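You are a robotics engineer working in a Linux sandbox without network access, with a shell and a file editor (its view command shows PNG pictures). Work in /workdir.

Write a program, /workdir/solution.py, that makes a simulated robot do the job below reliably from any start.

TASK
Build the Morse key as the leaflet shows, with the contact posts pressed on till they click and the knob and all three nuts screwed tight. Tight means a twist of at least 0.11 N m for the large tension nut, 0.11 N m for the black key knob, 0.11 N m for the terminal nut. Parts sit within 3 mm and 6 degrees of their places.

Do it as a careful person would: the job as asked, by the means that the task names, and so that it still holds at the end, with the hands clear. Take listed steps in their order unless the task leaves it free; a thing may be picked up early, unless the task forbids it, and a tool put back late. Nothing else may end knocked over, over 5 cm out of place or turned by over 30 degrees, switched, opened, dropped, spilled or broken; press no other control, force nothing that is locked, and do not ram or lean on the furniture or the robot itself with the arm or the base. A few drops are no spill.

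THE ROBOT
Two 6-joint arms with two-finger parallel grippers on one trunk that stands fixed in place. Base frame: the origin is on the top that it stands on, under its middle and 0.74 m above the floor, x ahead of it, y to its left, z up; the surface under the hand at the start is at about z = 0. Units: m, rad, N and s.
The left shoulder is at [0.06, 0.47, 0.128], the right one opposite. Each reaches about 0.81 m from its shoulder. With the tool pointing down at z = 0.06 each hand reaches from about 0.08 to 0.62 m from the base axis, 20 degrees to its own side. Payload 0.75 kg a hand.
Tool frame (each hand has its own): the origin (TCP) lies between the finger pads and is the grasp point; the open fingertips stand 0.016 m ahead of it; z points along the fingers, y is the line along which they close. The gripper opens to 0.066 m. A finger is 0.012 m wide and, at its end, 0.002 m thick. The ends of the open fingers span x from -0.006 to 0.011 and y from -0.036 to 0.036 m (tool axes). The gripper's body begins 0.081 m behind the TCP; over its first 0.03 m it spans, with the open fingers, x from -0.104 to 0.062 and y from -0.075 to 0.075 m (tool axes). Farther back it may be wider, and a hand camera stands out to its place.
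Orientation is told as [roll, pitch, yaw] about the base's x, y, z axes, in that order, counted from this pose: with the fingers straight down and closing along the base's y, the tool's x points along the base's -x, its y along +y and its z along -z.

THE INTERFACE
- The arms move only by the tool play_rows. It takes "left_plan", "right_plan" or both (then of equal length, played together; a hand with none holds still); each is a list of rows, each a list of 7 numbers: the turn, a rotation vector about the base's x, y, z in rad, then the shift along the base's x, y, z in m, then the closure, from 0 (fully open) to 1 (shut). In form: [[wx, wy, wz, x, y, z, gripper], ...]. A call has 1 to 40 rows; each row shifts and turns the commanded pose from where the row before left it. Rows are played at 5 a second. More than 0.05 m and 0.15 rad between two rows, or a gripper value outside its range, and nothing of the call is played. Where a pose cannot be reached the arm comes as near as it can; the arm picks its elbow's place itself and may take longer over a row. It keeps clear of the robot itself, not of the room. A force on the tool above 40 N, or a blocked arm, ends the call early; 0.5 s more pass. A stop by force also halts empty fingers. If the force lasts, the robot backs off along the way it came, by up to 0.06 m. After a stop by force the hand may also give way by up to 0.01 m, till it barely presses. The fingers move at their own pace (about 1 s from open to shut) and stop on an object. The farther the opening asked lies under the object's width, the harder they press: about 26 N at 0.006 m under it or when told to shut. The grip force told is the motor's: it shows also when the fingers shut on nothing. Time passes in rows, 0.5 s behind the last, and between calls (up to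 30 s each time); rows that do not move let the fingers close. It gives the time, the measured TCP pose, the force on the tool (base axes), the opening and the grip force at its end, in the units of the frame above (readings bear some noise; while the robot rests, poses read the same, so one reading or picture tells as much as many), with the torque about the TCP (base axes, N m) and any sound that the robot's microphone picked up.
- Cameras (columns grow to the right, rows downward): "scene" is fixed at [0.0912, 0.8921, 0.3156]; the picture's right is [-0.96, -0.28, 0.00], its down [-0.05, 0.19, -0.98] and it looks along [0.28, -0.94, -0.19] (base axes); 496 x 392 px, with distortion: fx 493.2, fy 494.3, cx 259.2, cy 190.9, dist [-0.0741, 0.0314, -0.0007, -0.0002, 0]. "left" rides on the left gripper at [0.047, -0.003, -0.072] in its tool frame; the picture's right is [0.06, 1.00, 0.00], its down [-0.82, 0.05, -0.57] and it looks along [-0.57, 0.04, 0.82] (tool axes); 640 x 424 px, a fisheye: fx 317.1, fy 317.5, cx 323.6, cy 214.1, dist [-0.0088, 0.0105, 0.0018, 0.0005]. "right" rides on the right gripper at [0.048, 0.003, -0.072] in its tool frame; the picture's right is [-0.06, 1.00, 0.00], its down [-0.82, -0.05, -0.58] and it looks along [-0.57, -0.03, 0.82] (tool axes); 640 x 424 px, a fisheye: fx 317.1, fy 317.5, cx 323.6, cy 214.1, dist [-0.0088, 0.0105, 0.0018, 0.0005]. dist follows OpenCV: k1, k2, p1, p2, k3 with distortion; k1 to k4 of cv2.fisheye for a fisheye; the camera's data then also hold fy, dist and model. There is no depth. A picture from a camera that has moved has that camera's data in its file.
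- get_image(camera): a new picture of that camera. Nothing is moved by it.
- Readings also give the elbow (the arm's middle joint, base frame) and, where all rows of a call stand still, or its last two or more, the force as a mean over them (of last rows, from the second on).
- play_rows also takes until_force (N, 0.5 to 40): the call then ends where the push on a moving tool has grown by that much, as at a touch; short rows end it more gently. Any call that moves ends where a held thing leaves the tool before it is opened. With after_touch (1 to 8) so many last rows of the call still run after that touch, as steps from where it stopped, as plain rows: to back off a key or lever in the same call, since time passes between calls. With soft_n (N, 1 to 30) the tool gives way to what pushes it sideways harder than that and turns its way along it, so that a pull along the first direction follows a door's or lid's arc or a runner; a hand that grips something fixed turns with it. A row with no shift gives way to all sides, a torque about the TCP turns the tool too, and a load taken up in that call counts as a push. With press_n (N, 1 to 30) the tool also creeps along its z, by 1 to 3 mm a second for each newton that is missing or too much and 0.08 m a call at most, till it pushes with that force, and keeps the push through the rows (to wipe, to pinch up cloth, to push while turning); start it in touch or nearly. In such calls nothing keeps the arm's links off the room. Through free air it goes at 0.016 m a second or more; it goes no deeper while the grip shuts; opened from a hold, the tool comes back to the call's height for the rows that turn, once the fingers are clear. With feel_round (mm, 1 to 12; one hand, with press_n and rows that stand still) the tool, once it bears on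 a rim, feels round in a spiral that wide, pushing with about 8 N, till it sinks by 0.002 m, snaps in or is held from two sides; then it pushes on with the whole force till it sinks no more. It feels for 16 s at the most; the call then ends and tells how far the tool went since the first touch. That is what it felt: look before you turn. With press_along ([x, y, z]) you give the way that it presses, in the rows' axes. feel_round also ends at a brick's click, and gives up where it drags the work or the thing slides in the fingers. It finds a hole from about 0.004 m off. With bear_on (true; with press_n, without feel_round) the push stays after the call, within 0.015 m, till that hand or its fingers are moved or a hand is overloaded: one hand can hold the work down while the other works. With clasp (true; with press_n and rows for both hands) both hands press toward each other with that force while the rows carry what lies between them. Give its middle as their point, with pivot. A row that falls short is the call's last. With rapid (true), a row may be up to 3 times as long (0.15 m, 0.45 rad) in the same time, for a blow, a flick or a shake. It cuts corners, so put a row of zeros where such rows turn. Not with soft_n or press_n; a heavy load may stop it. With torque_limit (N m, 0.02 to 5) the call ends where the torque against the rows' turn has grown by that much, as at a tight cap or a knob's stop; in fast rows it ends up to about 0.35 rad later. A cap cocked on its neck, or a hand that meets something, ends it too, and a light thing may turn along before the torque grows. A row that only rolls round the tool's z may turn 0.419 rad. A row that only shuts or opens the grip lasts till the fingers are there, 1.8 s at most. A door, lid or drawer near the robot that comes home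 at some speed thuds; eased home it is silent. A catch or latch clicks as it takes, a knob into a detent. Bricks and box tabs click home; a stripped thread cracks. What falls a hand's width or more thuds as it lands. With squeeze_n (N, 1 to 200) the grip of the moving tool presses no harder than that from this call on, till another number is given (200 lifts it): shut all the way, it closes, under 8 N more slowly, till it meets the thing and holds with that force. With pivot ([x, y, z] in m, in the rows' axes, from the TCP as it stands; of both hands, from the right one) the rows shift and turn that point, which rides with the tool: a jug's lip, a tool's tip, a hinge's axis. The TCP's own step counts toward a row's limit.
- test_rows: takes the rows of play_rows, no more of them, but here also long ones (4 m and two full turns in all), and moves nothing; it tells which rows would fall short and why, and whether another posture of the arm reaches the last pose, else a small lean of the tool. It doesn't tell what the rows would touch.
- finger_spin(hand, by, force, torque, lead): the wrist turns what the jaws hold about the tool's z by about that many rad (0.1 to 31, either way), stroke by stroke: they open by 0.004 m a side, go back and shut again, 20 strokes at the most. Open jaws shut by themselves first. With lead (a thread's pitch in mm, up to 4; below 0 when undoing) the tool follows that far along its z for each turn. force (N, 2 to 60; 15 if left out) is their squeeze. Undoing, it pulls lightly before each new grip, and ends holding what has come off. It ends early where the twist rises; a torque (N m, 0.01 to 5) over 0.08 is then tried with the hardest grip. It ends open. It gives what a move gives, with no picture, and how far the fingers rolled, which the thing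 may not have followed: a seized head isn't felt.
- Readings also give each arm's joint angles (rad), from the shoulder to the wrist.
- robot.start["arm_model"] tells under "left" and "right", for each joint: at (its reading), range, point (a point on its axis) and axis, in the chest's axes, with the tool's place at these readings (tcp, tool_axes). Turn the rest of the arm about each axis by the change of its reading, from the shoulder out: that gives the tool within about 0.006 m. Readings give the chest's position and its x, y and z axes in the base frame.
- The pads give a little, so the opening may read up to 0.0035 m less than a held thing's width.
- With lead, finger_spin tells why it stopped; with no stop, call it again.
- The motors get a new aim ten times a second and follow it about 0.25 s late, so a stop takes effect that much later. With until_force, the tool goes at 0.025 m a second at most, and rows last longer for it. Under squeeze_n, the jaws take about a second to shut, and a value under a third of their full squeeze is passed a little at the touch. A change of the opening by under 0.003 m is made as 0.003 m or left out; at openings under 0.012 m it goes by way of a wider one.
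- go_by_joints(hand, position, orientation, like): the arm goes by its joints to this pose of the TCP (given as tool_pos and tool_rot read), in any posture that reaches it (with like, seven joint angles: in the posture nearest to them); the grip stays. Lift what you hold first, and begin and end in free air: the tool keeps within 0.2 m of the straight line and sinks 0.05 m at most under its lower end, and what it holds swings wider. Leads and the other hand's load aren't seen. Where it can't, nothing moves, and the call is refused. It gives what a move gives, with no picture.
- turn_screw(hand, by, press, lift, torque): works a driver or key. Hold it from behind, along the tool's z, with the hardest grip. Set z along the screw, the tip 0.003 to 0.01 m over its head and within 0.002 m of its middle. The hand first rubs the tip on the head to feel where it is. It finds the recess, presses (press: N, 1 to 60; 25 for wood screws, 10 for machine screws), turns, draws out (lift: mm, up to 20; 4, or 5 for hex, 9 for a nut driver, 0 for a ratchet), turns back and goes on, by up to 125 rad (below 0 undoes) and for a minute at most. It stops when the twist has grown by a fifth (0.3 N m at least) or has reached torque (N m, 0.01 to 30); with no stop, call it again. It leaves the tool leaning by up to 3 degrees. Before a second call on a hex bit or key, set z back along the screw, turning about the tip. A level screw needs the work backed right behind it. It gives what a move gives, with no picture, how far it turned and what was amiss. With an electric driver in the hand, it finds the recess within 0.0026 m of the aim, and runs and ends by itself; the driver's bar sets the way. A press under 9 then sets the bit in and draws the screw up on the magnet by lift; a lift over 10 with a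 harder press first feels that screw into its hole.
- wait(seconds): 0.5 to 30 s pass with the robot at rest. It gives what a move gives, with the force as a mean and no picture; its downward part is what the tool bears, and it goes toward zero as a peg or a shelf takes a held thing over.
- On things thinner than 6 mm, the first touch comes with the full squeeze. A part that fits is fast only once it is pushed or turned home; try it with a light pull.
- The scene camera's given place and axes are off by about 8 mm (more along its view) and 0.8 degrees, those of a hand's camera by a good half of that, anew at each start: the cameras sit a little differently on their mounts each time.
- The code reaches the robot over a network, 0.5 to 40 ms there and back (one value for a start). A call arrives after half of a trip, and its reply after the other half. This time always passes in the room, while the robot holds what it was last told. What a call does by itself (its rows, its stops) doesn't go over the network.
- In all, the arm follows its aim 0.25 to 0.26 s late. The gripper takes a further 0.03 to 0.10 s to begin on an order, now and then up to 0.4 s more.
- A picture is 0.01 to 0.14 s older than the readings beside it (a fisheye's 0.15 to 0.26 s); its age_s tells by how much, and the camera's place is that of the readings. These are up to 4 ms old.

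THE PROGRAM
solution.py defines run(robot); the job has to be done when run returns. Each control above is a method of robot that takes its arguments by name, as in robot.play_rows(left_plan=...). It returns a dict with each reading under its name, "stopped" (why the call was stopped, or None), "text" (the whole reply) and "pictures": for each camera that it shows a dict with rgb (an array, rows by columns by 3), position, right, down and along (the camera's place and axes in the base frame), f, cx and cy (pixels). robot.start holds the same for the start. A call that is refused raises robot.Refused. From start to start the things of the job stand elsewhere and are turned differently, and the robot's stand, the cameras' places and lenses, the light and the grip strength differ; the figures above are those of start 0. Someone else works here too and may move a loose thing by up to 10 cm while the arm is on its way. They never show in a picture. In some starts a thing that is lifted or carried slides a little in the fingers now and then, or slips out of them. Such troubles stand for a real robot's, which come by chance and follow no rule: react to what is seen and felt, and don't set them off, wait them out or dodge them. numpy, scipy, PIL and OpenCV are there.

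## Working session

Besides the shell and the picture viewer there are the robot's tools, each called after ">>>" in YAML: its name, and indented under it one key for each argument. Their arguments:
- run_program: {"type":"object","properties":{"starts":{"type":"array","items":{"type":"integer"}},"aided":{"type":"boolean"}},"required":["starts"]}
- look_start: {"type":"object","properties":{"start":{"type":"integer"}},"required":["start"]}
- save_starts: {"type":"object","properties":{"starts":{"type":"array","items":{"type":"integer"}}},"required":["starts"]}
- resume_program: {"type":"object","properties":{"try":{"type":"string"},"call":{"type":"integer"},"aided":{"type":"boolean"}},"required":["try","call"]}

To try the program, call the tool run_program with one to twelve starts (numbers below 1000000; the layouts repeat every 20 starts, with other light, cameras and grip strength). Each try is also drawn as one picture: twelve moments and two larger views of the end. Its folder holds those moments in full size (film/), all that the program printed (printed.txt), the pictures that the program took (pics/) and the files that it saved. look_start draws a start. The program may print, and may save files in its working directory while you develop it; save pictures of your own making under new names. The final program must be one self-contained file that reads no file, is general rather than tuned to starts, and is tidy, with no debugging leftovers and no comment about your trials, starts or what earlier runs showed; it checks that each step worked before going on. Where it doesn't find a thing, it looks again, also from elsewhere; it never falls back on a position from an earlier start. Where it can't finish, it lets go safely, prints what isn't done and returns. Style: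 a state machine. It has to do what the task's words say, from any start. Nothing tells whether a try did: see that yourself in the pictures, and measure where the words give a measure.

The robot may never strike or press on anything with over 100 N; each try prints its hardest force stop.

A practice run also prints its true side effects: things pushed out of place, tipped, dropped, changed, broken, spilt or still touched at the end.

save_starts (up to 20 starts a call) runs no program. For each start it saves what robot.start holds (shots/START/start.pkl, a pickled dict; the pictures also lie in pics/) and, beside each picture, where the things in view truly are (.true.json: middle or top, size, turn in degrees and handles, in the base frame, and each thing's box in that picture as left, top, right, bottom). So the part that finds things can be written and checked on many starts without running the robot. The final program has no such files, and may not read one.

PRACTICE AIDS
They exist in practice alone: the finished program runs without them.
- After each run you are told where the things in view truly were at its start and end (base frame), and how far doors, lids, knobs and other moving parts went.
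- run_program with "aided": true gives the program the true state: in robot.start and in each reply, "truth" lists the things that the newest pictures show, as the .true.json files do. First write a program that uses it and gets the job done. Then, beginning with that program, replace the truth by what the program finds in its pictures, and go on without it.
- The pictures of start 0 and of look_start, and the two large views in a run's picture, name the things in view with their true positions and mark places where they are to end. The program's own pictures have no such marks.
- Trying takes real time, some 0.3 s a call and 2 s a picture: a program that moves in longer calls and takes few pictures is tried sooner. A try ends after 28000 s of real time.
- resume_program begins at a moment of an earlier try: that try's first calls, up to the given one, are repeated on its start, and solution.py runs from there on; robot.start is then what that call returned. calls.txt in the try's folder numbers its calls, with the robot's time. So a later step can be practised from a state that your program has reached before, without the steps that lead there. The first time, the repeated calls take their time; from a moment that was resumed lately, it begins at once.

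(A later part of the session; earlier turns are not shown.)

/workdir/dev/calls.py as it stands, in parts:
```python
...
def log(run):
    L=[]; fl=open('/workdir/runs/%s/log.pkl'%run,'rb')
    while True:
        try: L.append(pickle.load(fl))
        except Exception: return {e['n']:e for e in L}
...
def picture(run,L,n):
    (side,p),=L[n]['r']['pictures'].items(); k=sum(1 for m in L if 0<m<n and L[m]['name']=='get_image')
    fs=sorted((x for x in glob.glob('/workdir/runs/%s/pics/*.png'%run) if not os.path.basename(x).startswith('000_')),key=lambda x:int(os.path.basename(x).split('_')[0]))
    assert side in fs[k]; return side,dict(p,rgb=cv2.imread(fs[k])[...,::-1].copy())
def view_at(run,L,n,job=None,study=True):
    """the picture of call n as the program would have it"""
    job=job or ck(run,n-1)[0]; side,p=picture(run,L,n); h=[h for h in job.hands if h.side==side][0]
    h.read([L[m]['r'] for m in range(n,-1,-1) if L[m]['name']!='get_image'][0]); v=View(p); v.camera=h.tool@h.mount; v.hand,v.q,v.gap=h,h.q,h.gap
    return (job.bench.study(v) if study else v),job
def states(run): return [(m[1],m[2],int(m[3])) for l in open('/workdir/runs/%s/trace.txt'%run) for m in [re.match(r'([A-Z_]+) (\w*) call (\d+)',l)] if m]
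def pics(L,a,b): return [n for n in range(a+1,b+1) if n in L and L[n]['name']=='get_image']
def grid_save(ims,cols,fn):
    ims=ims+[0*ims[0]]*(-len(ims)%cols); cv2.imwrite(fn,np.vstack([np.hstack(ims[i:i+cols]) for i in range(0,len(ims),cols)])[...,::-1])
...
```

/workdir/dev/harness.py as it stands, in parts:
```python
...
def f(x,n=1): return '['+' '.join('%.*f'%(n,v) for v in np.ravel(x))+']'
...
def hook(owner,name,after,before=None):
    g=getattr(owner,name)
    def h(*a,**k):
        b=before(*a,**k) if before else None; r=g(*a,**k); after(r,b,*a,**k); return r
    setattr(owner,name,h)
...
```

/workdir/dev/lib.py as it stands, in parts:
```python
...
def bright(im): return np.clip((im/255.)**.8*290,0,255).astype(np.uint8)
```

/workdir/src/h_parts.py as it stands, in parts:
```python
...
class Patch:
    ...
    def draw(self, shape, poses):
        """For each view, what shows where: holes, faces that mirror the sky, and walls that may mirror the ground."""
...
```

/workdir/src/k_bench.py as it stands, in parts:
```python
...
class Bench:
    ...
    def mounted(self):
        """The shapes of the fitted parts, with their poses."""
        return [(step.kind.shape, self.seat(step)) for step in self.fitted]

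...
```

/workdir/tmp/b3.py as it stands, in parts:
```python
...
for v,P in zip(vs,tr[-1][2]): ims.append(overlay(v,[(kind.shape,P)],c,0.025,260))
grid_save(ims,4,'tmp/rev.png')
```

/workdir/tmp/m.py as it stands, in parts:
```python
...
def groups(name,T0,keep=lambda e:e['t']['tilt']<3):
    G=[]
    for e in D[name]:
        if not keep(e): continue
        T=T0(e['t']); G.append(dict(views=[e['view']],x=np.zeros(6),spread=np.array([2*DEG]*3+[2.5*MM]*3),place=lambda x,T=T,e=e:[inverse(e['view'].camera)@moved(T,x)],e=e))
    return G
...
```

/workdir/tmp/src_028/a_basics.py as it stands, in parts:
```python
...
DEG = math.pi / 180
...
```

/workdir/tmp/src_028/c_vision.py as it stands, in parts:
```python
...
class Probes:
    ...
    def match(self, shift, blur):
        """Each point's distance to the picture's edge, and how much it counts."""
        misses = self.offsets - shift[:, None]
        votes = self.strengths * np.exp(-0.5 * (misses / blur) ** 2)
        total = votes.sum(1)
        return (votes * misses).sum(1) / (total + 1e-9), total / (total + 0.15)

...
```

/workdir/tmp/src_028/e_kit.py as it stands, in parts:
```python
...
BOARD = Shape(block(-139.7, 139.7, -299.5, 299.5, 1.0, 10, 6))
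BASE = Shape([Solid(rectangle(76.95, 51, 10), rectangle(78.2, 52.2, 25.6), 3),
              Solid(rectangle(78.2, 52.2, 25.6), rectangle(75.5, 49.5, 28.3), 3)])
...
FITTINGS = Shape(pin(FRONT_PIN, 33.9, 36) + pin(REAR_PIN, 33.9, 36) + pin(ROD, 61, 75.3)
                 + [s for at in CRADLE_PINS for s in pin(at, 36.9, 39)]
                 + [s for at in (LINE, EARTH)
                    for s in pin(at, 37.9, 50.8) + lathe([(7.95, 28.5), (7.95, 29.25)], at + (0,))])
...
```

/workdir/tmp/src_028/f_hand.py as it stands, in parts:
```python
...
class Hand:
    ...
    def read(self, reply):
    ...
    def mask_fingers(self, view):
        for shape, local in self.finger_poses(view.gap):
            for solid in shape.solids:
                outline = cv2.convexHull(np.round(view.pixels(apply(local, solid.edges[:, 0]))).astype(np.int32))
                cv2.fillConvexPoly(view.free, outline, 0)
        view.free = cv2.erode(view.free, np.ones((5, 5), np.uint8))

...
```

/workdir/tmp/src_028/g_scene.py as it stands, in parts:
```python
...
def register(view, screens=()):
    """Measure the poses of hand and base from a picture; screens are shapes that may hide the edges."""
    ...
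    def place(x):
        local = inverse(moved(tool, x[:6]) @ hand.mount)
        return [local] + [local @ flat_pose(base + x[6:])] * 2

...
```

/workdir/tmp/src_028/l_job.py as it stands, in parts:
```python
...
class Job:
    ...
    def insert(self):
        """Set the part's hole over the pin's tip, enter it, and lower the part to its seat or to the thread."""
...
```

```bash
cd /workdir; cat dev/joints.py; python dev/joints.py 027_start70 393 411 2>&1 | cut -c1-220; grep -c "reg False" runs/027_*/trace.txt | tr '\n' ' '; grep -l jammed runs/027_*/trace.txt
```

```text
"""joints.py run a b: reconstructs the commanded joints from the rows, from the run's start."""
import sys; sys.path.insert(0,'/workdir/dev')
from calls import *
def commands(run):
    L=log(run); job,_=ck(run,10**6); H={h.side:h for h in job.hands}; C={}
    for h in H.values(): h.read(L[0]['r']); C[h.side]=h.arm.forward(h.q+h.arm.sag(h.q))[0]
    for n,e in L.items():
        if e['name']!='play_rows': continue
        (k,rows),=e['kw'].items(); h=H[k[:-5]]; before=h.q.copy(); h.read(e['r'])
        for r in rows: C[h.side]=moved(C[h.side],np.array(r[:6]))
        if e['r'].get('stopped'): C[h.side]=h.arm.forward(h.q)[0]
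        yield n,h,before,h.arm.backward(C[h.side]),e
if __name__=='__main__':
    for n,h,b,aim,e in commands(sys.argv[1]):
        if int(sys.argv[2])<=n<=int(sys.argv[3]): print(n,h.side[0],'q',f(h.q,2),'dq',f((h.q-b)*1e3,0),'slack',f((aim-h.q-h.arm.sag(h.q))*1e3,0),'play',f(h.arm.play(h.q)[1:3]*1e3,0))
393 l q [-0.93 0.93 0.64 0.03 1.43 -2.79] dq [-1 -0 4 -0 -3 -5587] slack [-0 5 -7 5 5 -8] play [22 8]
394 l q [-0.93 0.92 0.64 0.03 1.44 -2.80] dq [0 -0 -3 -0 6 -4] slack [-0 5 -4 5 -1 -4] play [22 8]
396 l q [-0.93 0.93 0.64 0.03 1.44 -2.81] dq [0 1 1 -0 -0 -8] slack [-1 3 -2 8 7 -2] play [22 8]
397 l q [-0.93 0.93 0.64 0.03 1.44 -2.81] dq [-0 -1 -1 3 -0 -0] slack [-1 5 0 6 2 0] play [22 8]
398 l q [-0.93 0.93 0.65 0.03 1.43 -2.81] dq [-0 -0 9 1 -3 0] slack [-1 4 -10 4 12 -0] play [22 8]
399 l q [-0.93 0.92 0.63 0.03 1.44 -2.81] dq [-0 -2 -13 -3 10 0] slack [-1 7 -15 4 6 -0] play [22 8]
400 l q [-0.93 0.92 0.64 0.03 1.43 -2.80] dq [0 2 9 -1 -14 1] slack [-1 4 -5 6 8 -1] play [22 8]
401 l q [-0.93 0.92 0.64 0.03 1.44 -2.81] dq [-0 -1 -1 -0 11 -1] slack [-1 6 -11 10 9 1] play [22 8]
402 l q [-0.93 0.92 0.63 0.03 1.45 -2.81] dq [-0 -1 -17 2 8 -0] slack [-1 7 -4 9 -2 0] play [22 8]
403 l q [-0.93 0.92 0.63 0.03 1.44 -2.81] dq [-0 1 8 -0 -11 0] slack [-1 5 11 7 -4 -1] play [22 8]
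404 l q [-0.93 0.93 0.65 0.03 1.43 -2.81] dq [-0 1 17 1 -4 -1] slack [-1 5 -2 6 4 0] play [22 8]
405 l q [-0.93 0.92 0.63 0.03 1.45 -2.80] dq [0 -2 -22 2 15 2] slack [-1 8 0 4 -4 -2] play [22 8]
406 l q [-0.93 0.92 0.65 0.03 1.42 -2.81] dq [-1 1 21 -0 -23 -1] slack [-1 6 -1 2 4 1] play [22 8]
407 l q [-0.93 0.92 0.66 0.03 1.43 -2.81] dq [0 -1 7 -1 2 -0] slack [-1 8 -27 6 20 0] play [22 8]
408 l q [-0.93 0.92 0.61 0.03 1.46 -2.81] dq [-0 -1 -48 2 29 0] slack [-1 9 0 3 -0 -0] play [22 8]
409 l q [-0.93 0.92 0.66 0.03 1.42 -2.81] dq [-0 1 54 0 -35 -1] slack [-1 8 -11 4 10 0] play [22 8]
410 l q [-0.93 0.92 0.66 0.03 1.42 -2.81] dq [0 0 -1 -0 0 -1] slack [-1 8 -10 5 10 1] play [22 8]
411 l q [-0.93 0.92 0.66 0.03 1.42 -2.81] dq [-0 -0 -0 0 0 0] slack [-1 10 -15 5 13 -0] play [22 8]
runs/027_start41/trace.txt:5 runs/027_start45/trace.txt:1 runs/027_start52/trace.txt:3 runs/027_start53/trace.txt:2 runs/027_start54/trace.txt:8 runs/027_start57/trace.txt:2 runs/027_start58/trace.txt:8 runs/027_start59/trace.txt:0 runs/027_start60/trace.txt:3 runs/027_start67/trace.txt:2 runs/027_start68/trace.txt:2 runs/027_start70/trace.txt:3 runs/027_start54/trace.txt
```

```bash
cd /workdir; cat > tmp/b4.py <<'E'
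import sys; sys.path.insert(0,'/workdir/dev')
from calls import *
import collections
C=collections.Counter(); ims=[]
for fn in sorted(glob.glob('runs/027_*/trace.txt')):
    run=fn.split('/')[1]; L=None; lines=open(fn).read().split('\n')
    for i,l in enumerate(lines):
        m=re.match(r'([A-Z_]+) (\w*) call (\d+)',l)
        if m: st=m.groups()
        m=re.match(r'   #(\d+) reg False',l)
        if m:
            C[st[:2]]+=1
            if st[0] in('SCREW','TIGHTEN','INSERT','PRESS') or st[0]=='CARRY' and 'Rfit' in ''.join(lines[i-12:i]):
                L=L or log(run); n=int(m[1]); print(run,st,n,lines[i+1][:60]); im=picture(run,L,n)[1]['rgb']; im=cv2.resize(bright(im),None,fx=.6,fy=.6,interpolation=cv2.INTER_AREA); cv2.putText(im,'%s %d'%(run[-2:],n),(5,15),0,.5,(255,0,0),1); ims.append(im)
print(C); grid_save(ims[:12],4,'tmp/rev.png')
E
python tmp/b4.py
```

```text
027_start52 ('SCREW', 'nut', '467') 470    fit nut 0.76 [-0.1 0.0 -0.0 0.1 0.0 0.0] true [58 -37 47]
027_start54 ('SCREW', 'nut', '348') 351    fit nut 0.26 [0.0 -0.1 0.0 1.6 -0.4 -0.0] true [56 -42 49
027_start54 ('SCREW', 'nut', '360') 363    fit nut 0.21 [-0.0 0.0 0.0 0.3 -0.3 0.0] true [56 -41 48]
027_start54 ('SCREW', 'nut', '368') 371    fit nut 0.70 [0.1 -0.0 -0.0 -1.0 -2.8 0.1] true [56 -41 4
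027_start54 ('SCREW', 'nut', '389') 392    fit nut 0.29 [-0.0 -0.0 -0.0 1.8 -0.2 -0.1] true [56 -42 
027_start54 ('TIGHTEN', 'nut', '427') 429    fit nut 0.76 [0.1 -0.1 -0.0 -0.4 -0.2 0.0] true [57 -42 4
027_start54 ('TIGHTEN', 'nut', '440') 442    fit nut 0.75 [0.1 0.1 0.0 -0.6 -0.4 0.0] true [57 -42 46]
027_start58 ('SCREW', 'nut', '686') 689    fit nut 0.76 [0.1 -0.0 -0.0 -0.0 -0.0 -0.0] true [59 34 4
027_start58 ('SCREW', 'nut', '760') 763    fit nut 0.77 [0.1 -0.1 0.0 0.1 0.3 0.1] true [59 34 46] t
027_start68 ('TIGHTEN', 'nut', '542') 544    fit nut 0.74 [-0.0 -0.1 0.0 -0.3 0.3 0.0] true [56 36 46]
Counter({('CARRY', 'post'): 16, ('SCREW', 'nut'): 7, ('TIGHTEN', 'nut'): 3, ('PICK', 'post'): 2, ('CARRY', 'spring'): 2, ('PICK', 'nut'): 2, ('PICK', 'spring'): 2, ('PICK', 'lever'): 1, ('PICK', 'red'): 1, ('CHECK', 'red'): 1, ('INSPECT', 'nut'): 1, ('CARRY', 'red'): 1})
```

View /workdir/tmp/rev.png

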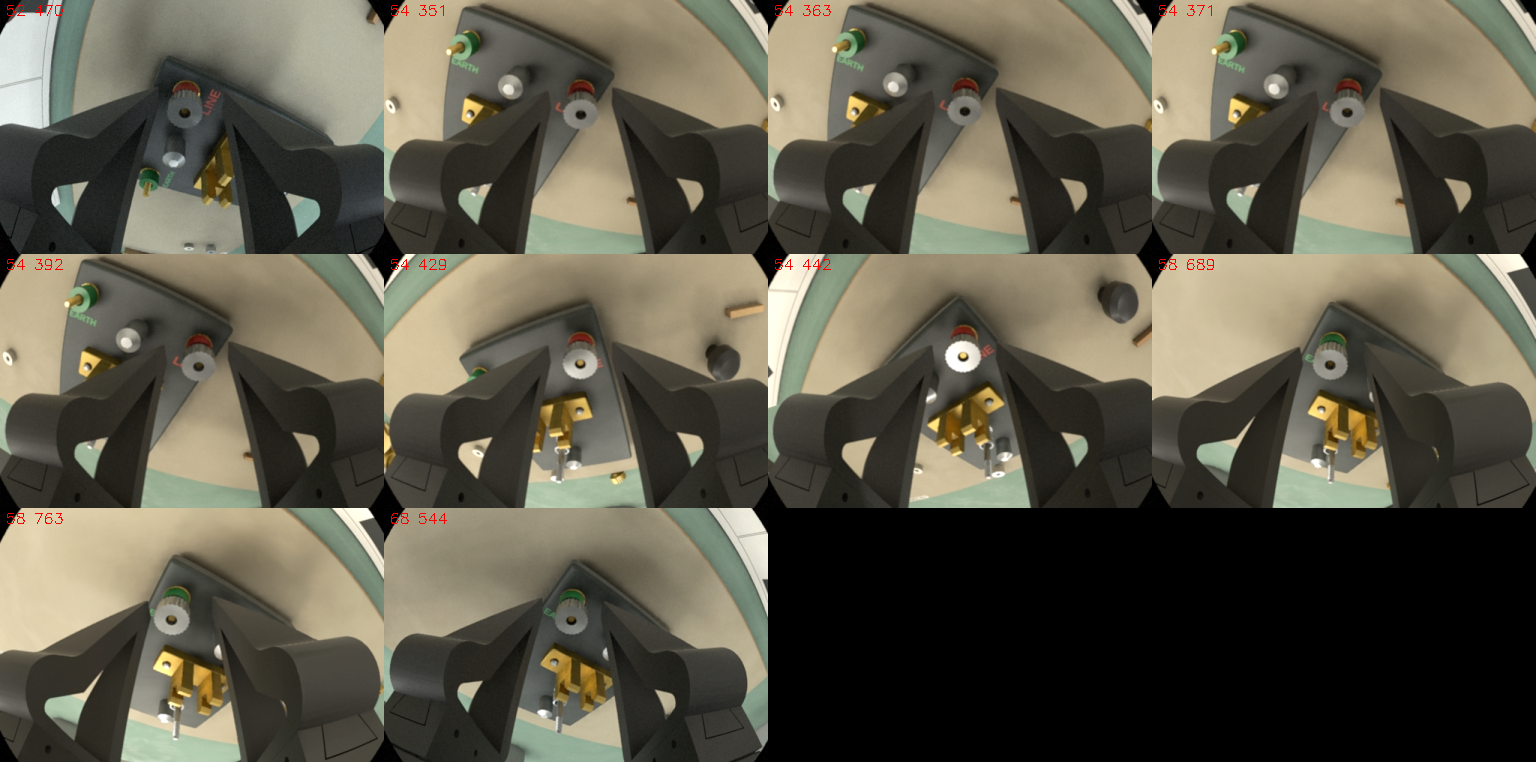

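```bash
cd /workdir; cat > tmp/b5.py <<'E'
import sys; sys.path.insert(0,'/workdir/dev')
from calls import *
ims=[]; got={}
hook(lib,'adjust',lambda r,b,probe,place,*a:got.update(r=r,poses=place(r[0]),spans=a[2]))
for run,n in [('027_start54',351),('027_start54',392),('027_start54',429),('027_start58',689),('027_start52',470),('027_start68',544)]:
    L=log(run); v,job=view_at(run,L,n,study=False); v.hand.mask_fingers(v); ok=register(v,job.bench.mounted()); step,_,sup=got['r']
    print(run,n,ok,got['spans'],f(step*np.r_[U,1e3,1e3,1/DEG]),[(len(s),round(float(s.mean()),2)) for s in sup if len(s)])
    v.rgb=bright(v.rgb); ims.append(draw(v,list(zip((BOARD,BASE,FITTINGS),got['poses'])),1))
grid_save(ims,3,'tmp/rev.png')
E
python tmp/b5.py; grep -A30 "SCREW nut call 33" runs/027_start54/trace.txt | cut -c1-150 | head -24
```

```text
027_start54 351 False [30, 12, 6, 3] [0.0 -0.0 0.1 0.1 0.8 0.1 4.0 -1.2 -1.4] [(57, 0.87), (233, 0.51), (173, 0.06)]
027_start54 392 False [70, 30, 12, 6, 3] [0.0 -0.0 0.0 0.1 0.1 0.3 3.9 -2.1 -1.6] [(57, 0.86), (226, 0.54), (196, 0.07)]
027_start54 429 False [30, 12, 6, 3] [-0.0 0.1 0.2 0.0 0.9 -0.2 -0.6 0.9 0.1] [(52, 0.72), (199, 0.36), (166, 0.28)]
027_start58 689 False [30, 12, 6, 3] [0.0 -0.0 0.0 0.2 0.1 -0.4 2.2 0.1 -0.3] [(62, 0.79), (154, 0.41), (163, 0.08)]
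027_start52 470 False [30, 12, 6, 3] [-0.0 0.0 -0.0 0.4 0.0 -0.0 -0.8 -1.4 1.5] [(30, 0.82), (133, 0.27), (125, 0.21)]
027_start68 544 False [30, 12, 6, 3] [0.2 0.2 0.1 -0.5 0.8 0.3 3.4 0.8 -0.1] [(92, 0.82), (147, 0.41), (173, 0.03)]
SCREW nut call 337 sim 492 real 1220 cpu 50
   #340 reg True [-0.0 -0.0 -0.0 -0.2 -0.1 -0.0] base [0.0 -2.1 -0.5]
   fit nut 0.72 [-0.1 0.0 0.0 -0.1 -0.2 0.0] true [58 -39 50] t0 y95
   settle 4 [0.3 0.6 -0.1 -0.2 0.3 -0.1]
   grip 15.5 32.8
   roll 5.61 tw 0.01 gap 15.3 [-1.5 -3.6 -1.0] at 2.67 lag 10
SCREW nut call 348 sim 506 real 1252 cpu 50
   #351 reg False [0.0 0.0 0.0 0.0 0.0 0.0] base [0.0 -2.1 -0.5]
   fit nut 0.26 [0.0 -0.1 0.0 1.6 -0.4 -0.0] true [56 -42 49] t0 y142
   settle 5 [0.7 0.5 -0.2 0.1 0.0 -0.1]
   grip 15.1 33.0
   roll 5.61 tw -0.02 gap 15.1 [-1.3 1.1 -0.8] at 3.56 lag 14
SCREW nut call 360 sim 521 real 1287 cpu 51
   #363 reg False [0.0 0.0 0.0 0.0 0.0 0.0] base [0.0 -2.1 -0.5]
   fit nut 0.21 [-0.0 0.0 0.0 0.3 -0.3 0.0] true [56 -41 48] t0 y-179
   settle 1 [0.7 0.4 0.3 -0.4 -0.4 -0.2]
   grip 15.1 33.1
   roll 5.61 tw 0.02 gap 15.1 [-0.8 0.5 -1.2] at 4.45 lag 10
SCREW nut call 368 sim 532 real 1319 cpu 51
   #371 reg False [0.0 0.0 0.0 0.0 0.0 0.0] base [0.0 -2.1 -0.5]
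   fit nut 0.70 [0.1 -0.0 -0.0 -1.0 -2.8 0.1] true [56 -41 48] t0 y-142
   settle 7 [0.6 0.6 -0.0 0.4 0.3 0.8]
   grip 15.5 32.6
   roll 2.72 tw 0.06 gap 15.3 [-0.9 -0.8 -0.5] at 4.89 lag 11
```

```bash
cd /workdir; ls; wc -l src/*.py; cat tmp/b5.py; cat src/g_scene.py
```

```text
built.py
dev
pics
runs
shots
solution.py
src
start0
tmp
   111 src/a_basics.py
   104 src/b_shapes.py
   156 src/c_vision.py
    67 src/d_arm.py
   125 src/e_kit.py
   340 src/f_hand.py
    63 src/g_scene.py
   290 src/h_parts.py
   115 src/i_room.py
   194 src/j_plan.py
   162 src/k_bench.py
   500 src/l_job.py
  2227 total
import sys; sys.path.insert(0,'/workdir/dev')
from calls import *
ims=[]; got={}
hook(lib,'adjust',lambda r,b,probe,place,*a:got.update(r=r,poses=place(r[0]),spans=a[2]))
for run,n in [('027_start54',351),('027_start54',392),('027_start54',429),('027_start58',689),('027_start52',470),('027_start68',544)]:
    L=log(run); v,job=view_at(run,L,n,study=False); v.hand.mask_fingers(v); ok=register(v,job.bench.mounted()); step,_,sup=got['r']
    print(run,n,ok,got['spans'],f(step*np.r_[U,1e3,1e3,1/DEG]),[(len(s),round(float(s.mean()),2)) for s in sup if len(s)])
    v.rgb=bright(v.rgb); ims.append(draw(v,list(zip((BOARD,BASE,FITTINGS),got['poses'])),1))
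grid_save(ims,3,'tmp/rev.png')
# --------------------------------------------------------------------------
# Finding the kit, and the camera's pose from it
# --------------------------------------------------------------------------


def locate_board(views):
    """The board's x, y and turn in the frame of the cameras' poses."""
    cell, half = 0.005, 130
    axis = (np.arange(2 * half + 1) - half) * cell
    x, y = np.meshgrid(axis, axis, indexing="ij")
    green, dark = np.zeros(x.shape, np.float32), np.zeros(x.shape, np.float32)
    for view in views:
        pixels = view.project(np.stack([x + 0.35, y, np.full(x.shape, 0.015)], -1))
        shown = view.shows(pixels) & (np.abs(x) < 0.25)
        colour = view.sample(view.rgb, pixels) + 4.0
        hue, light = np.log(colour[..., 1] / colour[..., 0]), np.log(colour.mean(-1))
        if shown.sum() > 200:
            green += shown * np.clip((hue - np.mean(np.percentile(hue[shown], (20, 90)))) / 0.08, -1, 1)
            dark += shown * np.clip((np.median(light[shown]) - light) / 0.4, 0, 1)
    best = (-np.inf, None)
    x, y = x[50:-50, 50:-50], y[50:-50, 50:-50]
    for angle in np.arange(-20, 21, 4) * DEG:
        along = np.abs(x * math.cos(angle) + y * math.sin(angle))
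        across = np.abs(y * math.cos(angle) - x * math.sin(angle))
        on_board = np.maximum(along - BOARD_HALF[0], across - BOARD_HALF[1])
        on_base = np.maximum(along - BASE_HALF[0], across - BASE_HALF[1])
        edge = np.sign(on_board) * (np.abs(on_board) < 0.04)
        spot = 3.0 * (on_base < 0) - 1.5 * ((on_base > 0) & (on_base < 0.04))
        score = sum(cv2.matchTemplate(image, pattern.astype(np.float32), cv2.TM_CCORR)
                    for image, pattern in ((green, edge), (dark, spot)))
        i, j = np.unravel_index(score.argmax(), score.shape)
        best = max(best, (score[i, j], (0.35 + (i - 50) * cell, (j - 50) * cell, angle)))
    return best[1]


def register(view, screens=()):
    """Measure the poses of hand and base from a picture; screens are shapes that may hide the edges."""
    hand, calibration = view.hand, view.hand.calibration
    H = calibration.expect(hand, view.q)
    expected = H @ calibration.cover @ H.T
    tool, base = calibration.tool(hand, view.q), calibration.numbers[BASE_PLACE].copy()
    variance = np.diag(expected)
    doubt = math.sqrt(variance[3:8].sum()) / max(0.08, (tool @ hand.mount)[2, 3]) + math.sqrt(variance[:3].sum())
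    spans = [span for span in (70, 30, 12) if span < 5 * doubt * view.focal[0]] + [6, 3]

    def place(x):
        local = inverse(moved(tool, x[:6]) @ hand.mount)
        return [local] + [local @ flat_pose(base + x[6:])] * 2

    def probe(poses, span):
        hiding = [(shape, poses[0] @ T) for shape, T in screens]
        pins = np.full(len(FITTINGS.edges), span < 15)
        return [Probes(view, BOARD, poses[0], span, greener_outside, hiding + [(BASE, poses[1]), (FIXTURES, poses[0])]),
                Probes(view, BASE, poses[1], span, darker_inside, hiding + [(FITTINGS, poses[1])]),
                Probes(view, FITTINGS, poses[1], span, brighter_inside, hiding, pins)]

    step, cover, support = adjust(probe, place, np.zeros(9), expected, spans)
    support = np.concatenate(support)
    sound = len(support) > 20 and support.mean() > 0.4
    if sound:
        calibration.learn(H, step, cover)
    view.camera = calibration.tool(hand, view.q) @ hand.mount
    return sound
```

View /workdir/tmp/rev.png

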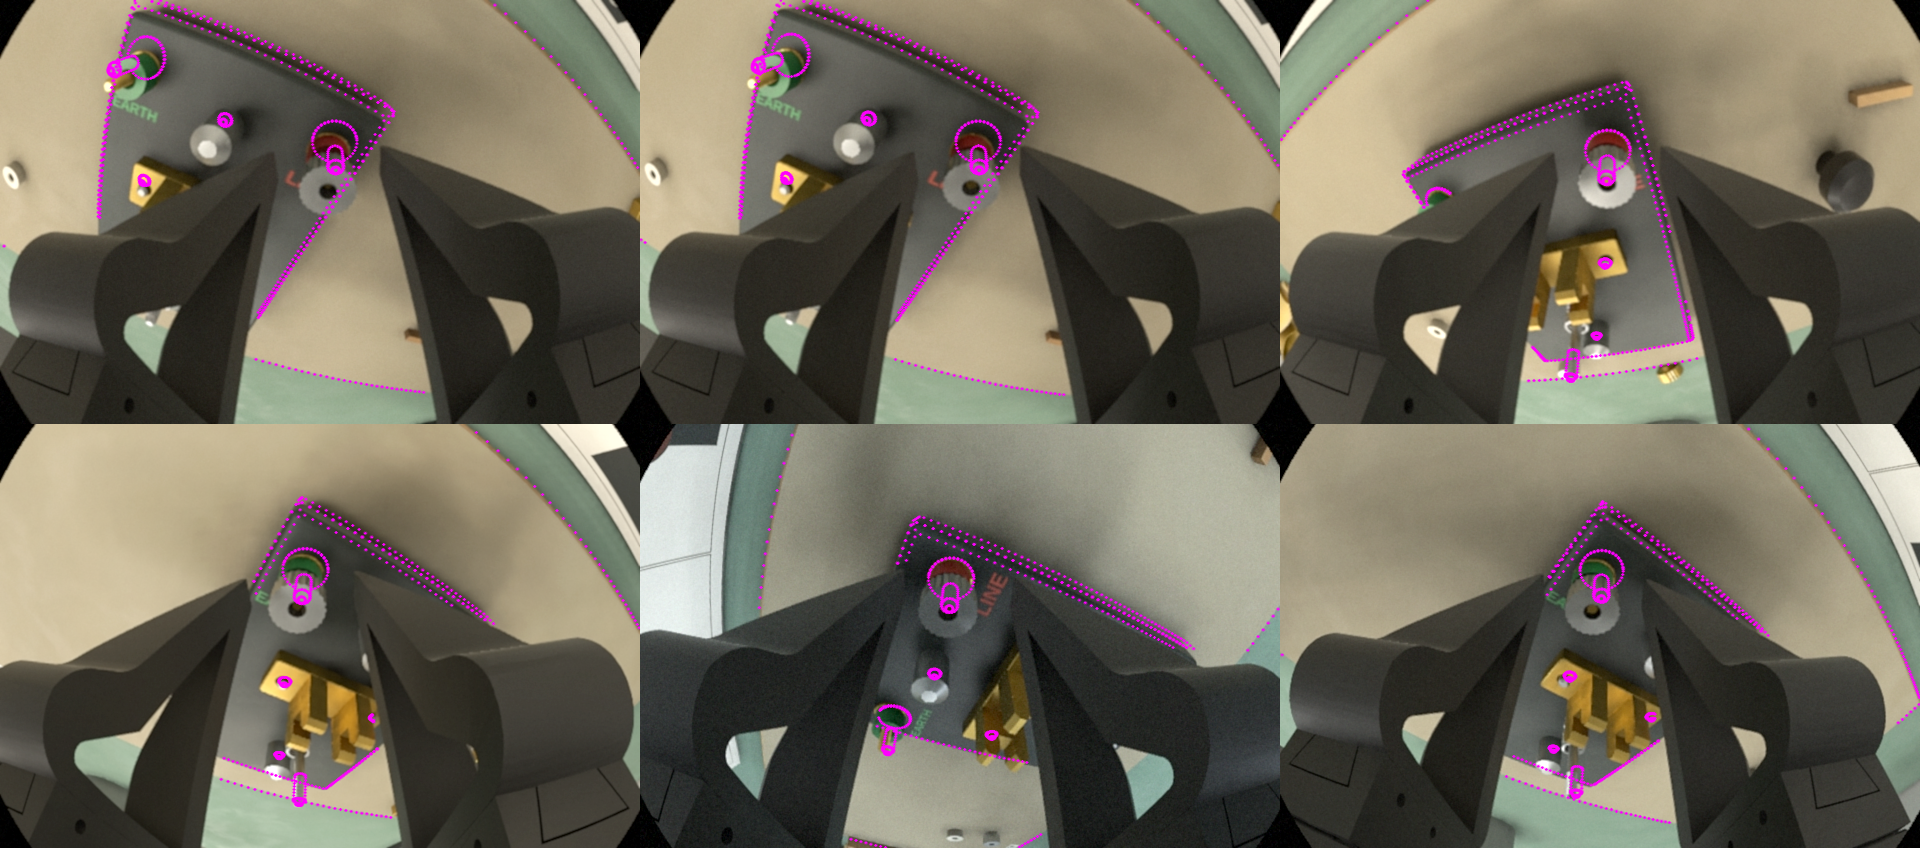

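```bash
cd /workdir; cat src/a_basics.py src/b_shapes.py src/c_vision.py src/d_arm.py
```

```text
import collections
import enum
import itertools
import math
import re

import cv2
import numpy as np
from scipy import ndimage
from scipy.optimize import linear_sum_assignment
from scipy.spatial.transform import Rotation

# --------------------------------------------------------------------------
# Poses (4 x 4 matrices, metres and radians)
# --------------------------------------------------------------------------

MM = 0.001
DEG = math.pi / 180
X, Y, Z = np.eye(3)
TOOL_DOWN = np.diag([-1.0, 1.0, -1.0])


def norm(v):
    return float(np.linalg.norm(v))


def unit(v):
    v = np.asarray(v, float)
    return v / (np.linalg.norm(v, axis=-1, keepdims=True) + 1e-12)


def skew(v):
    return np.array([[0, -v[2], v[1]], [v[2], 0, -v[0]], [-v[1], v[0], 0]])


def turn(w):
    """Rotation matrix of a rotation vector."""
    return cv2.Rodrigues(np.asarray(w, float))[0]


def about(axis, angle):
    """The rotation about a coordinate axis, for one angle or many."""
    i, j = (axis + 1) % 3, (axis + 2) % 3
    R = np.zeros(np.shape(angle) + (3, 3))
    R[..., axis, axis] = 1
    R[..., i, i] = R[..., j, j] = np.cos(angle)
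    R[..., j, i] = np.sin(angle)
    R[..., i, j] = -R[..., j, i]
    return R


def turn_vector(R):
    return Rotation.from_matrix(R).as_rotvec()


def angle_between(a, b):
    return math.acos(max(-1.0, min(1.0, float(unit(a) @ unit(b)))))


def turn_onto(a, b):
    """The least rotation that takes direction a onto direction b."""
    axis = np.cross(a, b)
    if norm(axis) < 1e-9:
        axis = np.cross(a, X if abs(a[0]) < 0.9 else Y)
    return turn(unit(axis) * angle_between(a, b))


def pose(p=(0, 0, 0), R=np.eye(3)):
    """One pose or many."""
    T = np.zeros(np.broadcast_shapes(np.shape(p)[:-1], R.shape[:-2]) + (4, 4))
    T[..., :3, :3], T[..., :3, 3], T[..., 3, 3] = R, p, 1
    return T


def flat_pose(place):
    """The pose for x, y and a turn about z."""
    return pose((place[0], place[1], 0), about(2, place[2]))


def inverse(T):
    back = np.swapaxes(T[..., :3, :3], -1, -2)
    return pose(-(back @ T[..., :3, 3:])[..., 0], back)


def apply(T, points):
    return np.asarray(points, float) @ T[:3, :3].T + T[:3, 3]


def moved(T, step):
    """T turned about its own origin by step[:3] and shifted by step[3:]."""
    return pose(T[..., :3, 3] + step[3:], turn(step[:3]) @ T[..., :3, :3])


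def shifted(T, shift):
    return pose(T[..., :3, 3] + shift, T[..., :3, :3])


def step_between(A, B):
    """The step for which moved(A, step) is B."""
    return np.r_[turn_vector(B[:3, :3] @ A[:3, :3].T), B[:3, 3] - A[:3, 3]]


def heading(angle):
    return np.array([math.cos(angle), math.sin(angle), 0.0])


def tool_axes(yaw=0.0, lean=0.0):
    """Fingers down, closing line level; a lean above 0 lowers the camera's side."""
    return about(2, yaw) @ about(1, -lean) @ TOOL_DOWN


# --------------------------------------------------------------------------
# Shapes: unions of convex solids, with points along their edges
# --------------------------------------------------------------------------

HULL_PLANES = 14


class Solid:
    """The convex body between two polygons (given in mm) with equally many corners."""

    def __init__(self, low, high, spacing=2.5):
        low, high = np.array(low, float) * MM, np.array(high, float) * MM
        self.corners = np.vstack([low, high])
        middle = self.corners.mean(0)
        low_next, high_next = np.roll(low, -1, 0), np.roll(high, -1, 0)
        spots = np.vstack([(low + high + low_next + high_next) / 4, low.mean(0), high.mean(0)])
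        normals = unit(np.vstack([np.cross(high_next - low, high - low_next),
                                  np.cross(low - spots[-2], low_next - spots[-2]).sum(0),
                                  np.cross(high - spots[-1], high_next - spots[-1]).sum(0)]))
        normals *= np.sign(((spots - middle) * normals).sum(1))[:, None]
        self.faces = [*np.stack([low, low_next, high_next, high], 1), low, high]
        self.normals, self.spots = normals, spots
        n = len(low)
        sides = np.arange(n)
        start, end = np.vstack([low, high, low]), np.vstack([low_next, high_next, high])
        counts = np.maximum(1, np.round(np.linalg.norm(end - start, axis=1) / MM / spacing + 0.013)).astype(int)
        edge = np.repeat(np.arange(3 * n), counts)
        share = np.concatenate([(np.arange(c) + 0.5) / c for c in counts])
        first = np.r_[sides, sides, sides]
        second = np.r_[np.full(n, n), np.full(n, n + 1), np.roll(sides, 1)]
        self.edges = np.stack([start[edge] + share[:, None] * (end - start)[edge], unit(end - start)[edge],
                               normals[first[edge]], normals[second[edge]]], 1)
        self.crease = (self.edges[:, 2] * self.edges[:, 3]).sum(1) < 0.9
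        faces = np.r_[np.linspace(0, n, HULL_PLANES - 2, endpoint=False).astype(int), n, n + 1]
        inset = (0.35 * MM + 0.036 * norm(low[0] - spots[-2]) * (faces < n) * (n > 12))
        self.planes = np.c_[normals[faces], (normals * spots).sum(1)[faces] - inset]


def circle(radius, centre, axis=Z, count=36):
    across = turn_onto(Z, axis)
    angles = np.arange(count) * 2 * math.pi / count
    return centre + 1.002 * radius * (np.outer(np.cos(angles), across[:, 0]) + np.outer(np.sin(angles), across[:, 1]))


def lathe(profile, at=(0, 0, 0), axis=Z, count=36):
    """Solids of revolution from (radius, height) points in mm."""
    at = np.array(at, float)
    return [Solid(circle(r0, at + axis * z0, axis, count), circle(r1, at + axis * z1, axis, count), 1.5)
            for (r0, z0), (r1, z1) in zip(profile, profile[1:]) if z1 > z0]


def block(x0, x1, y0, y1, z0, z1, spacing=2.5):
    outline = [(x0, y0), (x1, y0), (x1, y1), (x0, y1)]
    return [Solid([c + (z0,) for c in outline], [c + (z1,) for c in outline], spacing)]


def rim(radius, at, normal=Z):
    """The edge points of a hole's mouth in a face."""
    points = circle(radius, np.array(at, float), normal, 14) * MM
    along = unit(np.roll(points, -1, 0) - np.roll(points, 1, 0))
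    normals = np.tile(normal, (len(points), 1))
    return np.stack([points, along, normals, normals], 1)


class Shape:
    def __init__(self, solids, rims=()):
        self.solids, self.rims = solids, rims
        self.edges = np.concatenate([s.edges for s in solids] + list(rims))
        self.crease = np.concatenate([s.crease for s in solids] + [np.ones(len(r), bool) for r in rims])
        self.planes = np.array([s.planes for s in solids])
        self.corners = np.vstack([s.corners for s in solids])

    def hides(self, points, eye):
        """Which points the shape hides from the eye (all in the shape's own frame)."""
        normals = self.planes[..., :3]
        room = self.planes[..., 3:] - normals @ points.T
        rate = normals @ (eye - points).T
        reach = room / np.where(np.abs(rate) < 1e-12, 1e-12, rate)
        enters = np.where(rate < 0, reach, 0.0).max(1).clip(0)
        leaves = np.where(rate >= 0, reach, 1.0).min(1).clip(None, 1)
        return (leaves > enters).any(0)

    def seen_from(self, eye, outline_only=False):
        """Indices of the edge points that show."""
        sight = eye - self.edges[:, 0]
        first = (sight * self.edges[:, 2]).sum(1) > 0
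        second = (sight * self.edges[:, 3]).sum(1) > 0
        shown = first != second
        if not outline_only:
            shown |= first & second & self.crease
        index = np.flatnonzero(shown)
        return index[~self.hides(self.edges[index, 0], eye)]


def finger(side):
    """A finger in the tool's frame, with its gripping edge at y = 0."""
    def level(near, far, inner, outer, z):
        return [(near, side * inner, z), (far, side * inner, z), (far, side * outer, z), (near, side * outer, z)]
    blade = Solid(level(8.32, -1.81, 0, 1.15, 16), level(23.35, -27.31, 6.97, 30.63, -56), 1.5)
    root = Solid(level(17, -27, 7, 32, -54), level(26, -27, 7, 36, -76))
    return Shape([blade, root] + lathe([(11.5, 6), (11.5, 28)], (16.5, 0, -49), Y * side, 24))


FINGERS = {side: finger(side) for side in (-1, 1)}
# --------------------------------------------------------------------------
# Pictures, and fitting shapes to the edges in them
# --------------------------------------------------------------------------

OPPONENT = np.array([[0.3, 0.5, 0.2], [0.9, -0.9, 0.0], [0.3, 0.3, -0.6]], np.float32)
PEAKS = 4


class View:
    """A fisheye picture with the pose of its camera."""

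    def __init__(self, picture):
        self.rgb = picture["rgb"]
        self.focal = np.array([picture["f"], picture.get("fy", picture["f"])])
        self.centre = np.array([picture["cx"], picture["cy"]])
        self.lens = np.array(picture["dist"][:4])
        axes = np.array([picture["right"], picture["down"], picture["along"]]).T
        self.told = pose(picture["position"], Rotation.from_matrix(axes).as_matrix())
        self.camera = self.told
        rows, columns = np.indices(self.rgb.shape[:2])
        self.free = (np.hypot(columns - self.centre[0], rows - self.centre[1]) < 1.05 * self.focal[0]).astype(np.uint8)

    def pixels(self, local):
        """Where points given in the camera's frame show."""
        off = np.hypot(local[..., 0], local[..., 1]) + 1e-12
        angle = np.arctan2(off, local[..., 2])
        square, k = np.minimum(angle * angle, 1.7), self.lens
        scale = angle * (1 + square * (k[0] + square * (k[1] + square * (k[2] + square * k[3])))) / off
        return local[..., :2] * scale[..., None] * self.focal + self.centre

    def project(self, points):
        return self.pixels((np.asarray(points, float) - self.camera[:3, 3]) @ self.camera[:3, :3])

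    def rays(self, pixels):
        flat = (np.asarray(pixels, float) - self.centre) / self.focal
        radius = np.linalg.norm(flat, axis=-1, keepdims=True) + 1e-12
        angle, k = radius, self.lens
        for _ in range(5):
            square = angle * angle
            angle = radius / (1 + square * (k[0] + square * (k[1] + square * (k[2] + square * k[3]))))
        return np.concatenate([flat / radius * np.sin(angle), np.cos(angle)], -1) @ self.camera[:3, :3].T

    def sample(self, image, pixels):
        grid = np.clip(np.atleast_2d(pixels), -9, 9999).astype(np.float32)
        found = cv2.remap(image, grid.reshape(len(grid), -1, 2), None, cv2.INTER_LINEAR)
        return found.reshape(np.shape(pixels)[:-1] + image.shape[2:])

    def shows(self, pixels):
        return self.sample(self.free, pixels) > 0 if len(pixels) else np.zeros(0, bool)


def any_contrast(slope, level):
    return np.linalg.norm(slope @ OPPONENT.T, axis=-1) / (1.0 + 0.02 * level.mean(-1))


def darker_inside(slope, level):
    return slope.mean(-1) / (2.0 + 0.06 * level.mean(-1))


def brighter_inside(slope, level):
    return -darker_inside(slope, level)


def greener_outside(slope, level):
    red, green = level[..., 0] + 4, level[..., 1] + 4
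    return (slope[..., 1] / green - slope[..., 0] / red) / 0.02


class Probes:
    """Edge points of a shape in one picture, each with the picture's edges found across it."""

    def __init__(self, view, shape, local, span, contrast=any_contrast, screens=(), chosen=None):
        self.view = view
        eye = inverse(local)[:3, 3]
        index = shape.seen_from(eye, contrast is not any_contrast)
        if chosen is not None:
            index = index[chosen[index]]
        index = index[view.shows(view.pixels(apply(local, shape.edges[index, 0])))]
        for screen, screen_local in screens:
            back = inverse(screen_local)
            index = index[~screen.hides(apply(back @ local, shape.edges[index, 0]), back[:3, 3])]
        edges = shape.edges[index]
        self.index, self.points = index, edges[:, 0]
        self.pixels = view.pixels(apply(local, self.points))
        along = unit(view.pixels(apply(local, self.points + 1e-4 * edges[:, 1])) - self.pixels)
        outward = view.pixels(apply(local, self.points + 1e-4 * (edges[:, 2] + edges[:, 3]))) - self.pixels
        self.across = along[:, ::-1] * (1, -1)
        self.across *= np.where((self.across * outward).sum(1) < 0, -1, 1)[:, None]
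        self.offsets = np.zeros((len(index), PEAKS))
        self.strengths = np.zeros((len(index), PEAKS))
        if len(index):
            self._search(along, span, contrast)

    def _search(self, along, span, contrast):
        stride = max(1.0, span / 14)
        steps = np.arange(-math.ceil(span / stride) - 2, math.ceil(span / stride) + 3) * stride
        line = self.pixels[:, None] + steps[None, :, None] * self.across[:, None]
        values = np.mean([self.view.sample(self.view.rgb, line + side * along[:, None]) for side in (-1.2, 0, 1.2)], 0)
        slope = (values[:, 2:] - values[:, :-2]) / 2
        level = (values[:, 2:] + values[:, 1:-1] + values[:, :-2]) / 3
        free = self.view.shows(line)
        strength = contrast(slope, level)
        before, here, after = strength[:, :-2], strength[:, 1:-1], strength[:, 2:]
        peak = (here > before) & (here >= after) & (here > 0) & free[:, :-4] & free[:, 4:]
        size = np.linalg.norm(slope @ OPPONENT.T, axis=-1) if contrast is not greener_outside else strength
        bend = np.minimum(size[:, :-2] - 2 * size[:, 1:-1] + size[:, 2:], -1e-6)
        places = steps[2:-2] + stride * np.clip((size[:, :-2] - size[:, 2:]) / (2 * bend), -0.9, 0.9)
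        here = np.where(peak, here, 0.0)
        best = np.argsort(-here, axis=1)[:, :PEAKS]
        self.offsets = np.take_along_axis(places, best, 1)
        strongest = np.take_along_axis(here, best, 1)
        self.strengths = strongest ** 2 / (strongest ** 2 + 1.0 + (0.25 * strongest[:, :1]) ** 2)

    def shift(self, local):
        """How far across its edge each point lies from where it was probed."""
        return ((self.view.pixels(apply(local, self.points)) - self.pixels) * self.across).sum(1)

    def match(self, shift, blur):
        """Each point's distance to the picture's edge, and how much it counts."""
        misses = self.offsets - shift[:, None]
        votes = self.strengths * np.exp(-0.5 * (misses / blur) ** 2)
        total = votes.sum(1)
        return (votes * misses).sum(1) / (total + 1e-9), total / (total + 0.15)

    def support(self, shift, blur=0.9):
        return (self.strengths * np.exp(-0.5 * ((self.offsets - shift[:, None]) / blur) ** 2)).max(1)


def adjust(probe, place, start, spread, spans=(10, 4), centre=None):
    """Fit numbers to edges.

    place(numbers) gives shapes' poses in their cameras' frames, probe(poses, span) their Probes;
    spread tells how far each number is expected to lie from centre.
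    Returns the numbers, their covariance and the support of each edge point.
    """
    numbers = np.array(start, float)
    centre = numbers.copy() if centre is None else centre
    prior = np.diag(1 / np.square(spread)) if np.ndim(spread) == 1 else np.linalg.inv(spread)
    for span in spans:
        poses = place(numbers)
        probes = probe(poses, span)
        nudged = [place(numbers + 1e-5 * e) for e in np.eye(len(numbers))]
        slopes = np.vstack([np.stack([p.shift(n[i]) for n in nudged], 1) for i, p in enumerate(probes)]) / 1e-5
        cuts = np.cumsum([len(p.points) for p in probes])[:-1]
        step = np.zeros(len(numbers))
        for blur in np.repeat(np.geomspace(0.45 * span, max(0.7, 0.12 * span), 4), 2):
            found = [p.match(s, blur) for p, s in zip(probes, np.split(slopes @ step, cuts))]
            misses, weights = (np.concatenate(x) for x in zip(*found))
            weighted = slopes.T * (weights / (1.0 + blur * blur))
            information = weighted @ slopes + prior
            step += np.linalg.solve(information, weighted @ misses + prior @ (centre - numbers - step))
        support = [p.support(s) for p, s in zip(probes, np.split(slopes @ step, cuts))]
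        numbers = numbers + step
    return numbers, np.linalg.inv(information), support


# --------------------------------------------------------------------------
# An arm's kinematics
# --------------------------------------------------------------------------

MOVING_JOINTS = [0, 1, 3, 4, 5, 6]
TOOL_IN_WRIST = np.array([[0, 0, 1.0], [0, 1, 0], [-1, 0, 0]])
ELBOW_OFFSET = math.atan2(0.05955, 0.3)
LEAST_BEND = 0.25
STIFFNESS = np.array([300, 300, 300, 60, 80, 60])
LOWEST_ANGLES = np.array([-2.0, -0.7, 0.49, -2.4, 0.35, -2.9])
HIGHEST_ANGLES = np.array([2.0, 1.17, 2.75, 2.4, 2.02, 2.9])


class Arm:
    """Waist, shoulder, elbow and a spherical wrist; the left arm's angles are mirrored onto the right's."""

    def __init__(self, start, side):
        model = start["arm_model"][side]
        points = np.array(model["point"])
        mirror = math.copysign(1, model["axis"][0][2])
        self.signs = np.array([mirror, 1, 1, mirror, 1, mirror])
        self.shoulder = points[1] + start["chest position"]
        self.upper = norm(points[3] - points[1])
        self.fore = norm(points[5] - points[3])
        self.hand = norm(model["tcp"] - points[5])

    def angles(self, reading):
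        return np.array(reading)[MOVING_JOINTS] * self.signs

    def forward(self, q):
        """The tool's pose, and its turn and shift per radian of each joint."""
        waist = about(2, q[0])
        elbow = self.shoulder + self.upper * (waist @ about(1, q[1] + ELBOW_OFFSET))[:, 2]
        forearm = waist @ about(1, q[1] + q[2] - math.pi / 2)
        wrist = elbow + self.fore * forearm[:, 0]
        rolled = forearm @ about(0, q[3])
        hand = rolled @ about(1, q[4]) @ about(0, q[5])
        tcp = wrist + self.hand * hand[:, 0]
        axes = np.array([Z, waist[:, 1], waist[:, 1], forearm[:, 0], rolled[:, 1], hand[:, 0]])
        places = np.array([self.shoulder, self.shoulder, elbow, wrist, wrist, wrist])
        return pose(tcp, hand @ TOOL_IN_WRIST), np.vstack([axes.T, np.cross(axes, tcp - places).T])

    def backward(self, T):
        """The joint angles, elbow up, for one tool pose or many; what is out of reach is drawn nearer."""
        way = T[..., :3, 3] - self.hand * T[..., :3, 2] - self.shoulder
        level = np.hypot(way[..., 0], way[..., 1])
        span = np.clip(np.hypot(level, way[..., 2]), 0.05, (self.upper + self.fore) * math.cos(LEAST_BEND / 2))
        waist, rise = np.arctan2(way[..., 1], way[..., 0]), np.arctan2(way[..., 2], level)
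        upper = rise + np.arccos((self.upper ** 2 + span ** 2 - self.fore ** 2) / (2 * self.upper * span))
        fore = rise - np.arccos((self.fore ** 2 + span ** 2 - self.upper ** 2) / (2 * self.fore * span))
        W = np.swapaxes(about(2, waist) @ about(1, -fore), -1, -2) @ T[..., :3, :3] @ TOOL_IN_WRIST.T
        return np.stack([waist, math.pi / 2 - upper - ELBOW_OFFSET, upper - fore + ELBOW_OFFSET,
                         np.arctan2(W[..., 1, 0], -W[..., 2, 0]), np.arccos(np.clip(W[..., 0, 0], -1, 1)),
                         np.arctan2(W[..., 0, 1], W[..., 0, 2])], -1)

    def loads(self, q):
        """The weight's torque on shoulder and elbow."""
        elbow = 3.65 * np.sin(q[..., 1] + q[..., 2])
        return np.stack([elbow + 6.5 * np.sin(q[..., 1] + ELBOW_OFFSET), elbow], -1)

    def sag(self, q):
        """How far each joint's aim has to lie from where the joint is to rest."""
        return -np.array([0, 3.3e-3 * self.loads(q)[0], 5e-3, 0, 1.5e-3, 0])

    def play(self, q):
        """How far each joint's aim runs ahead before friction lets the joint follow."""
        return np.array([3.5, 10 + 1.3 * self.loads(q)[0], 7.5, 3, 5.5, 3.5]) * 1e-3
```

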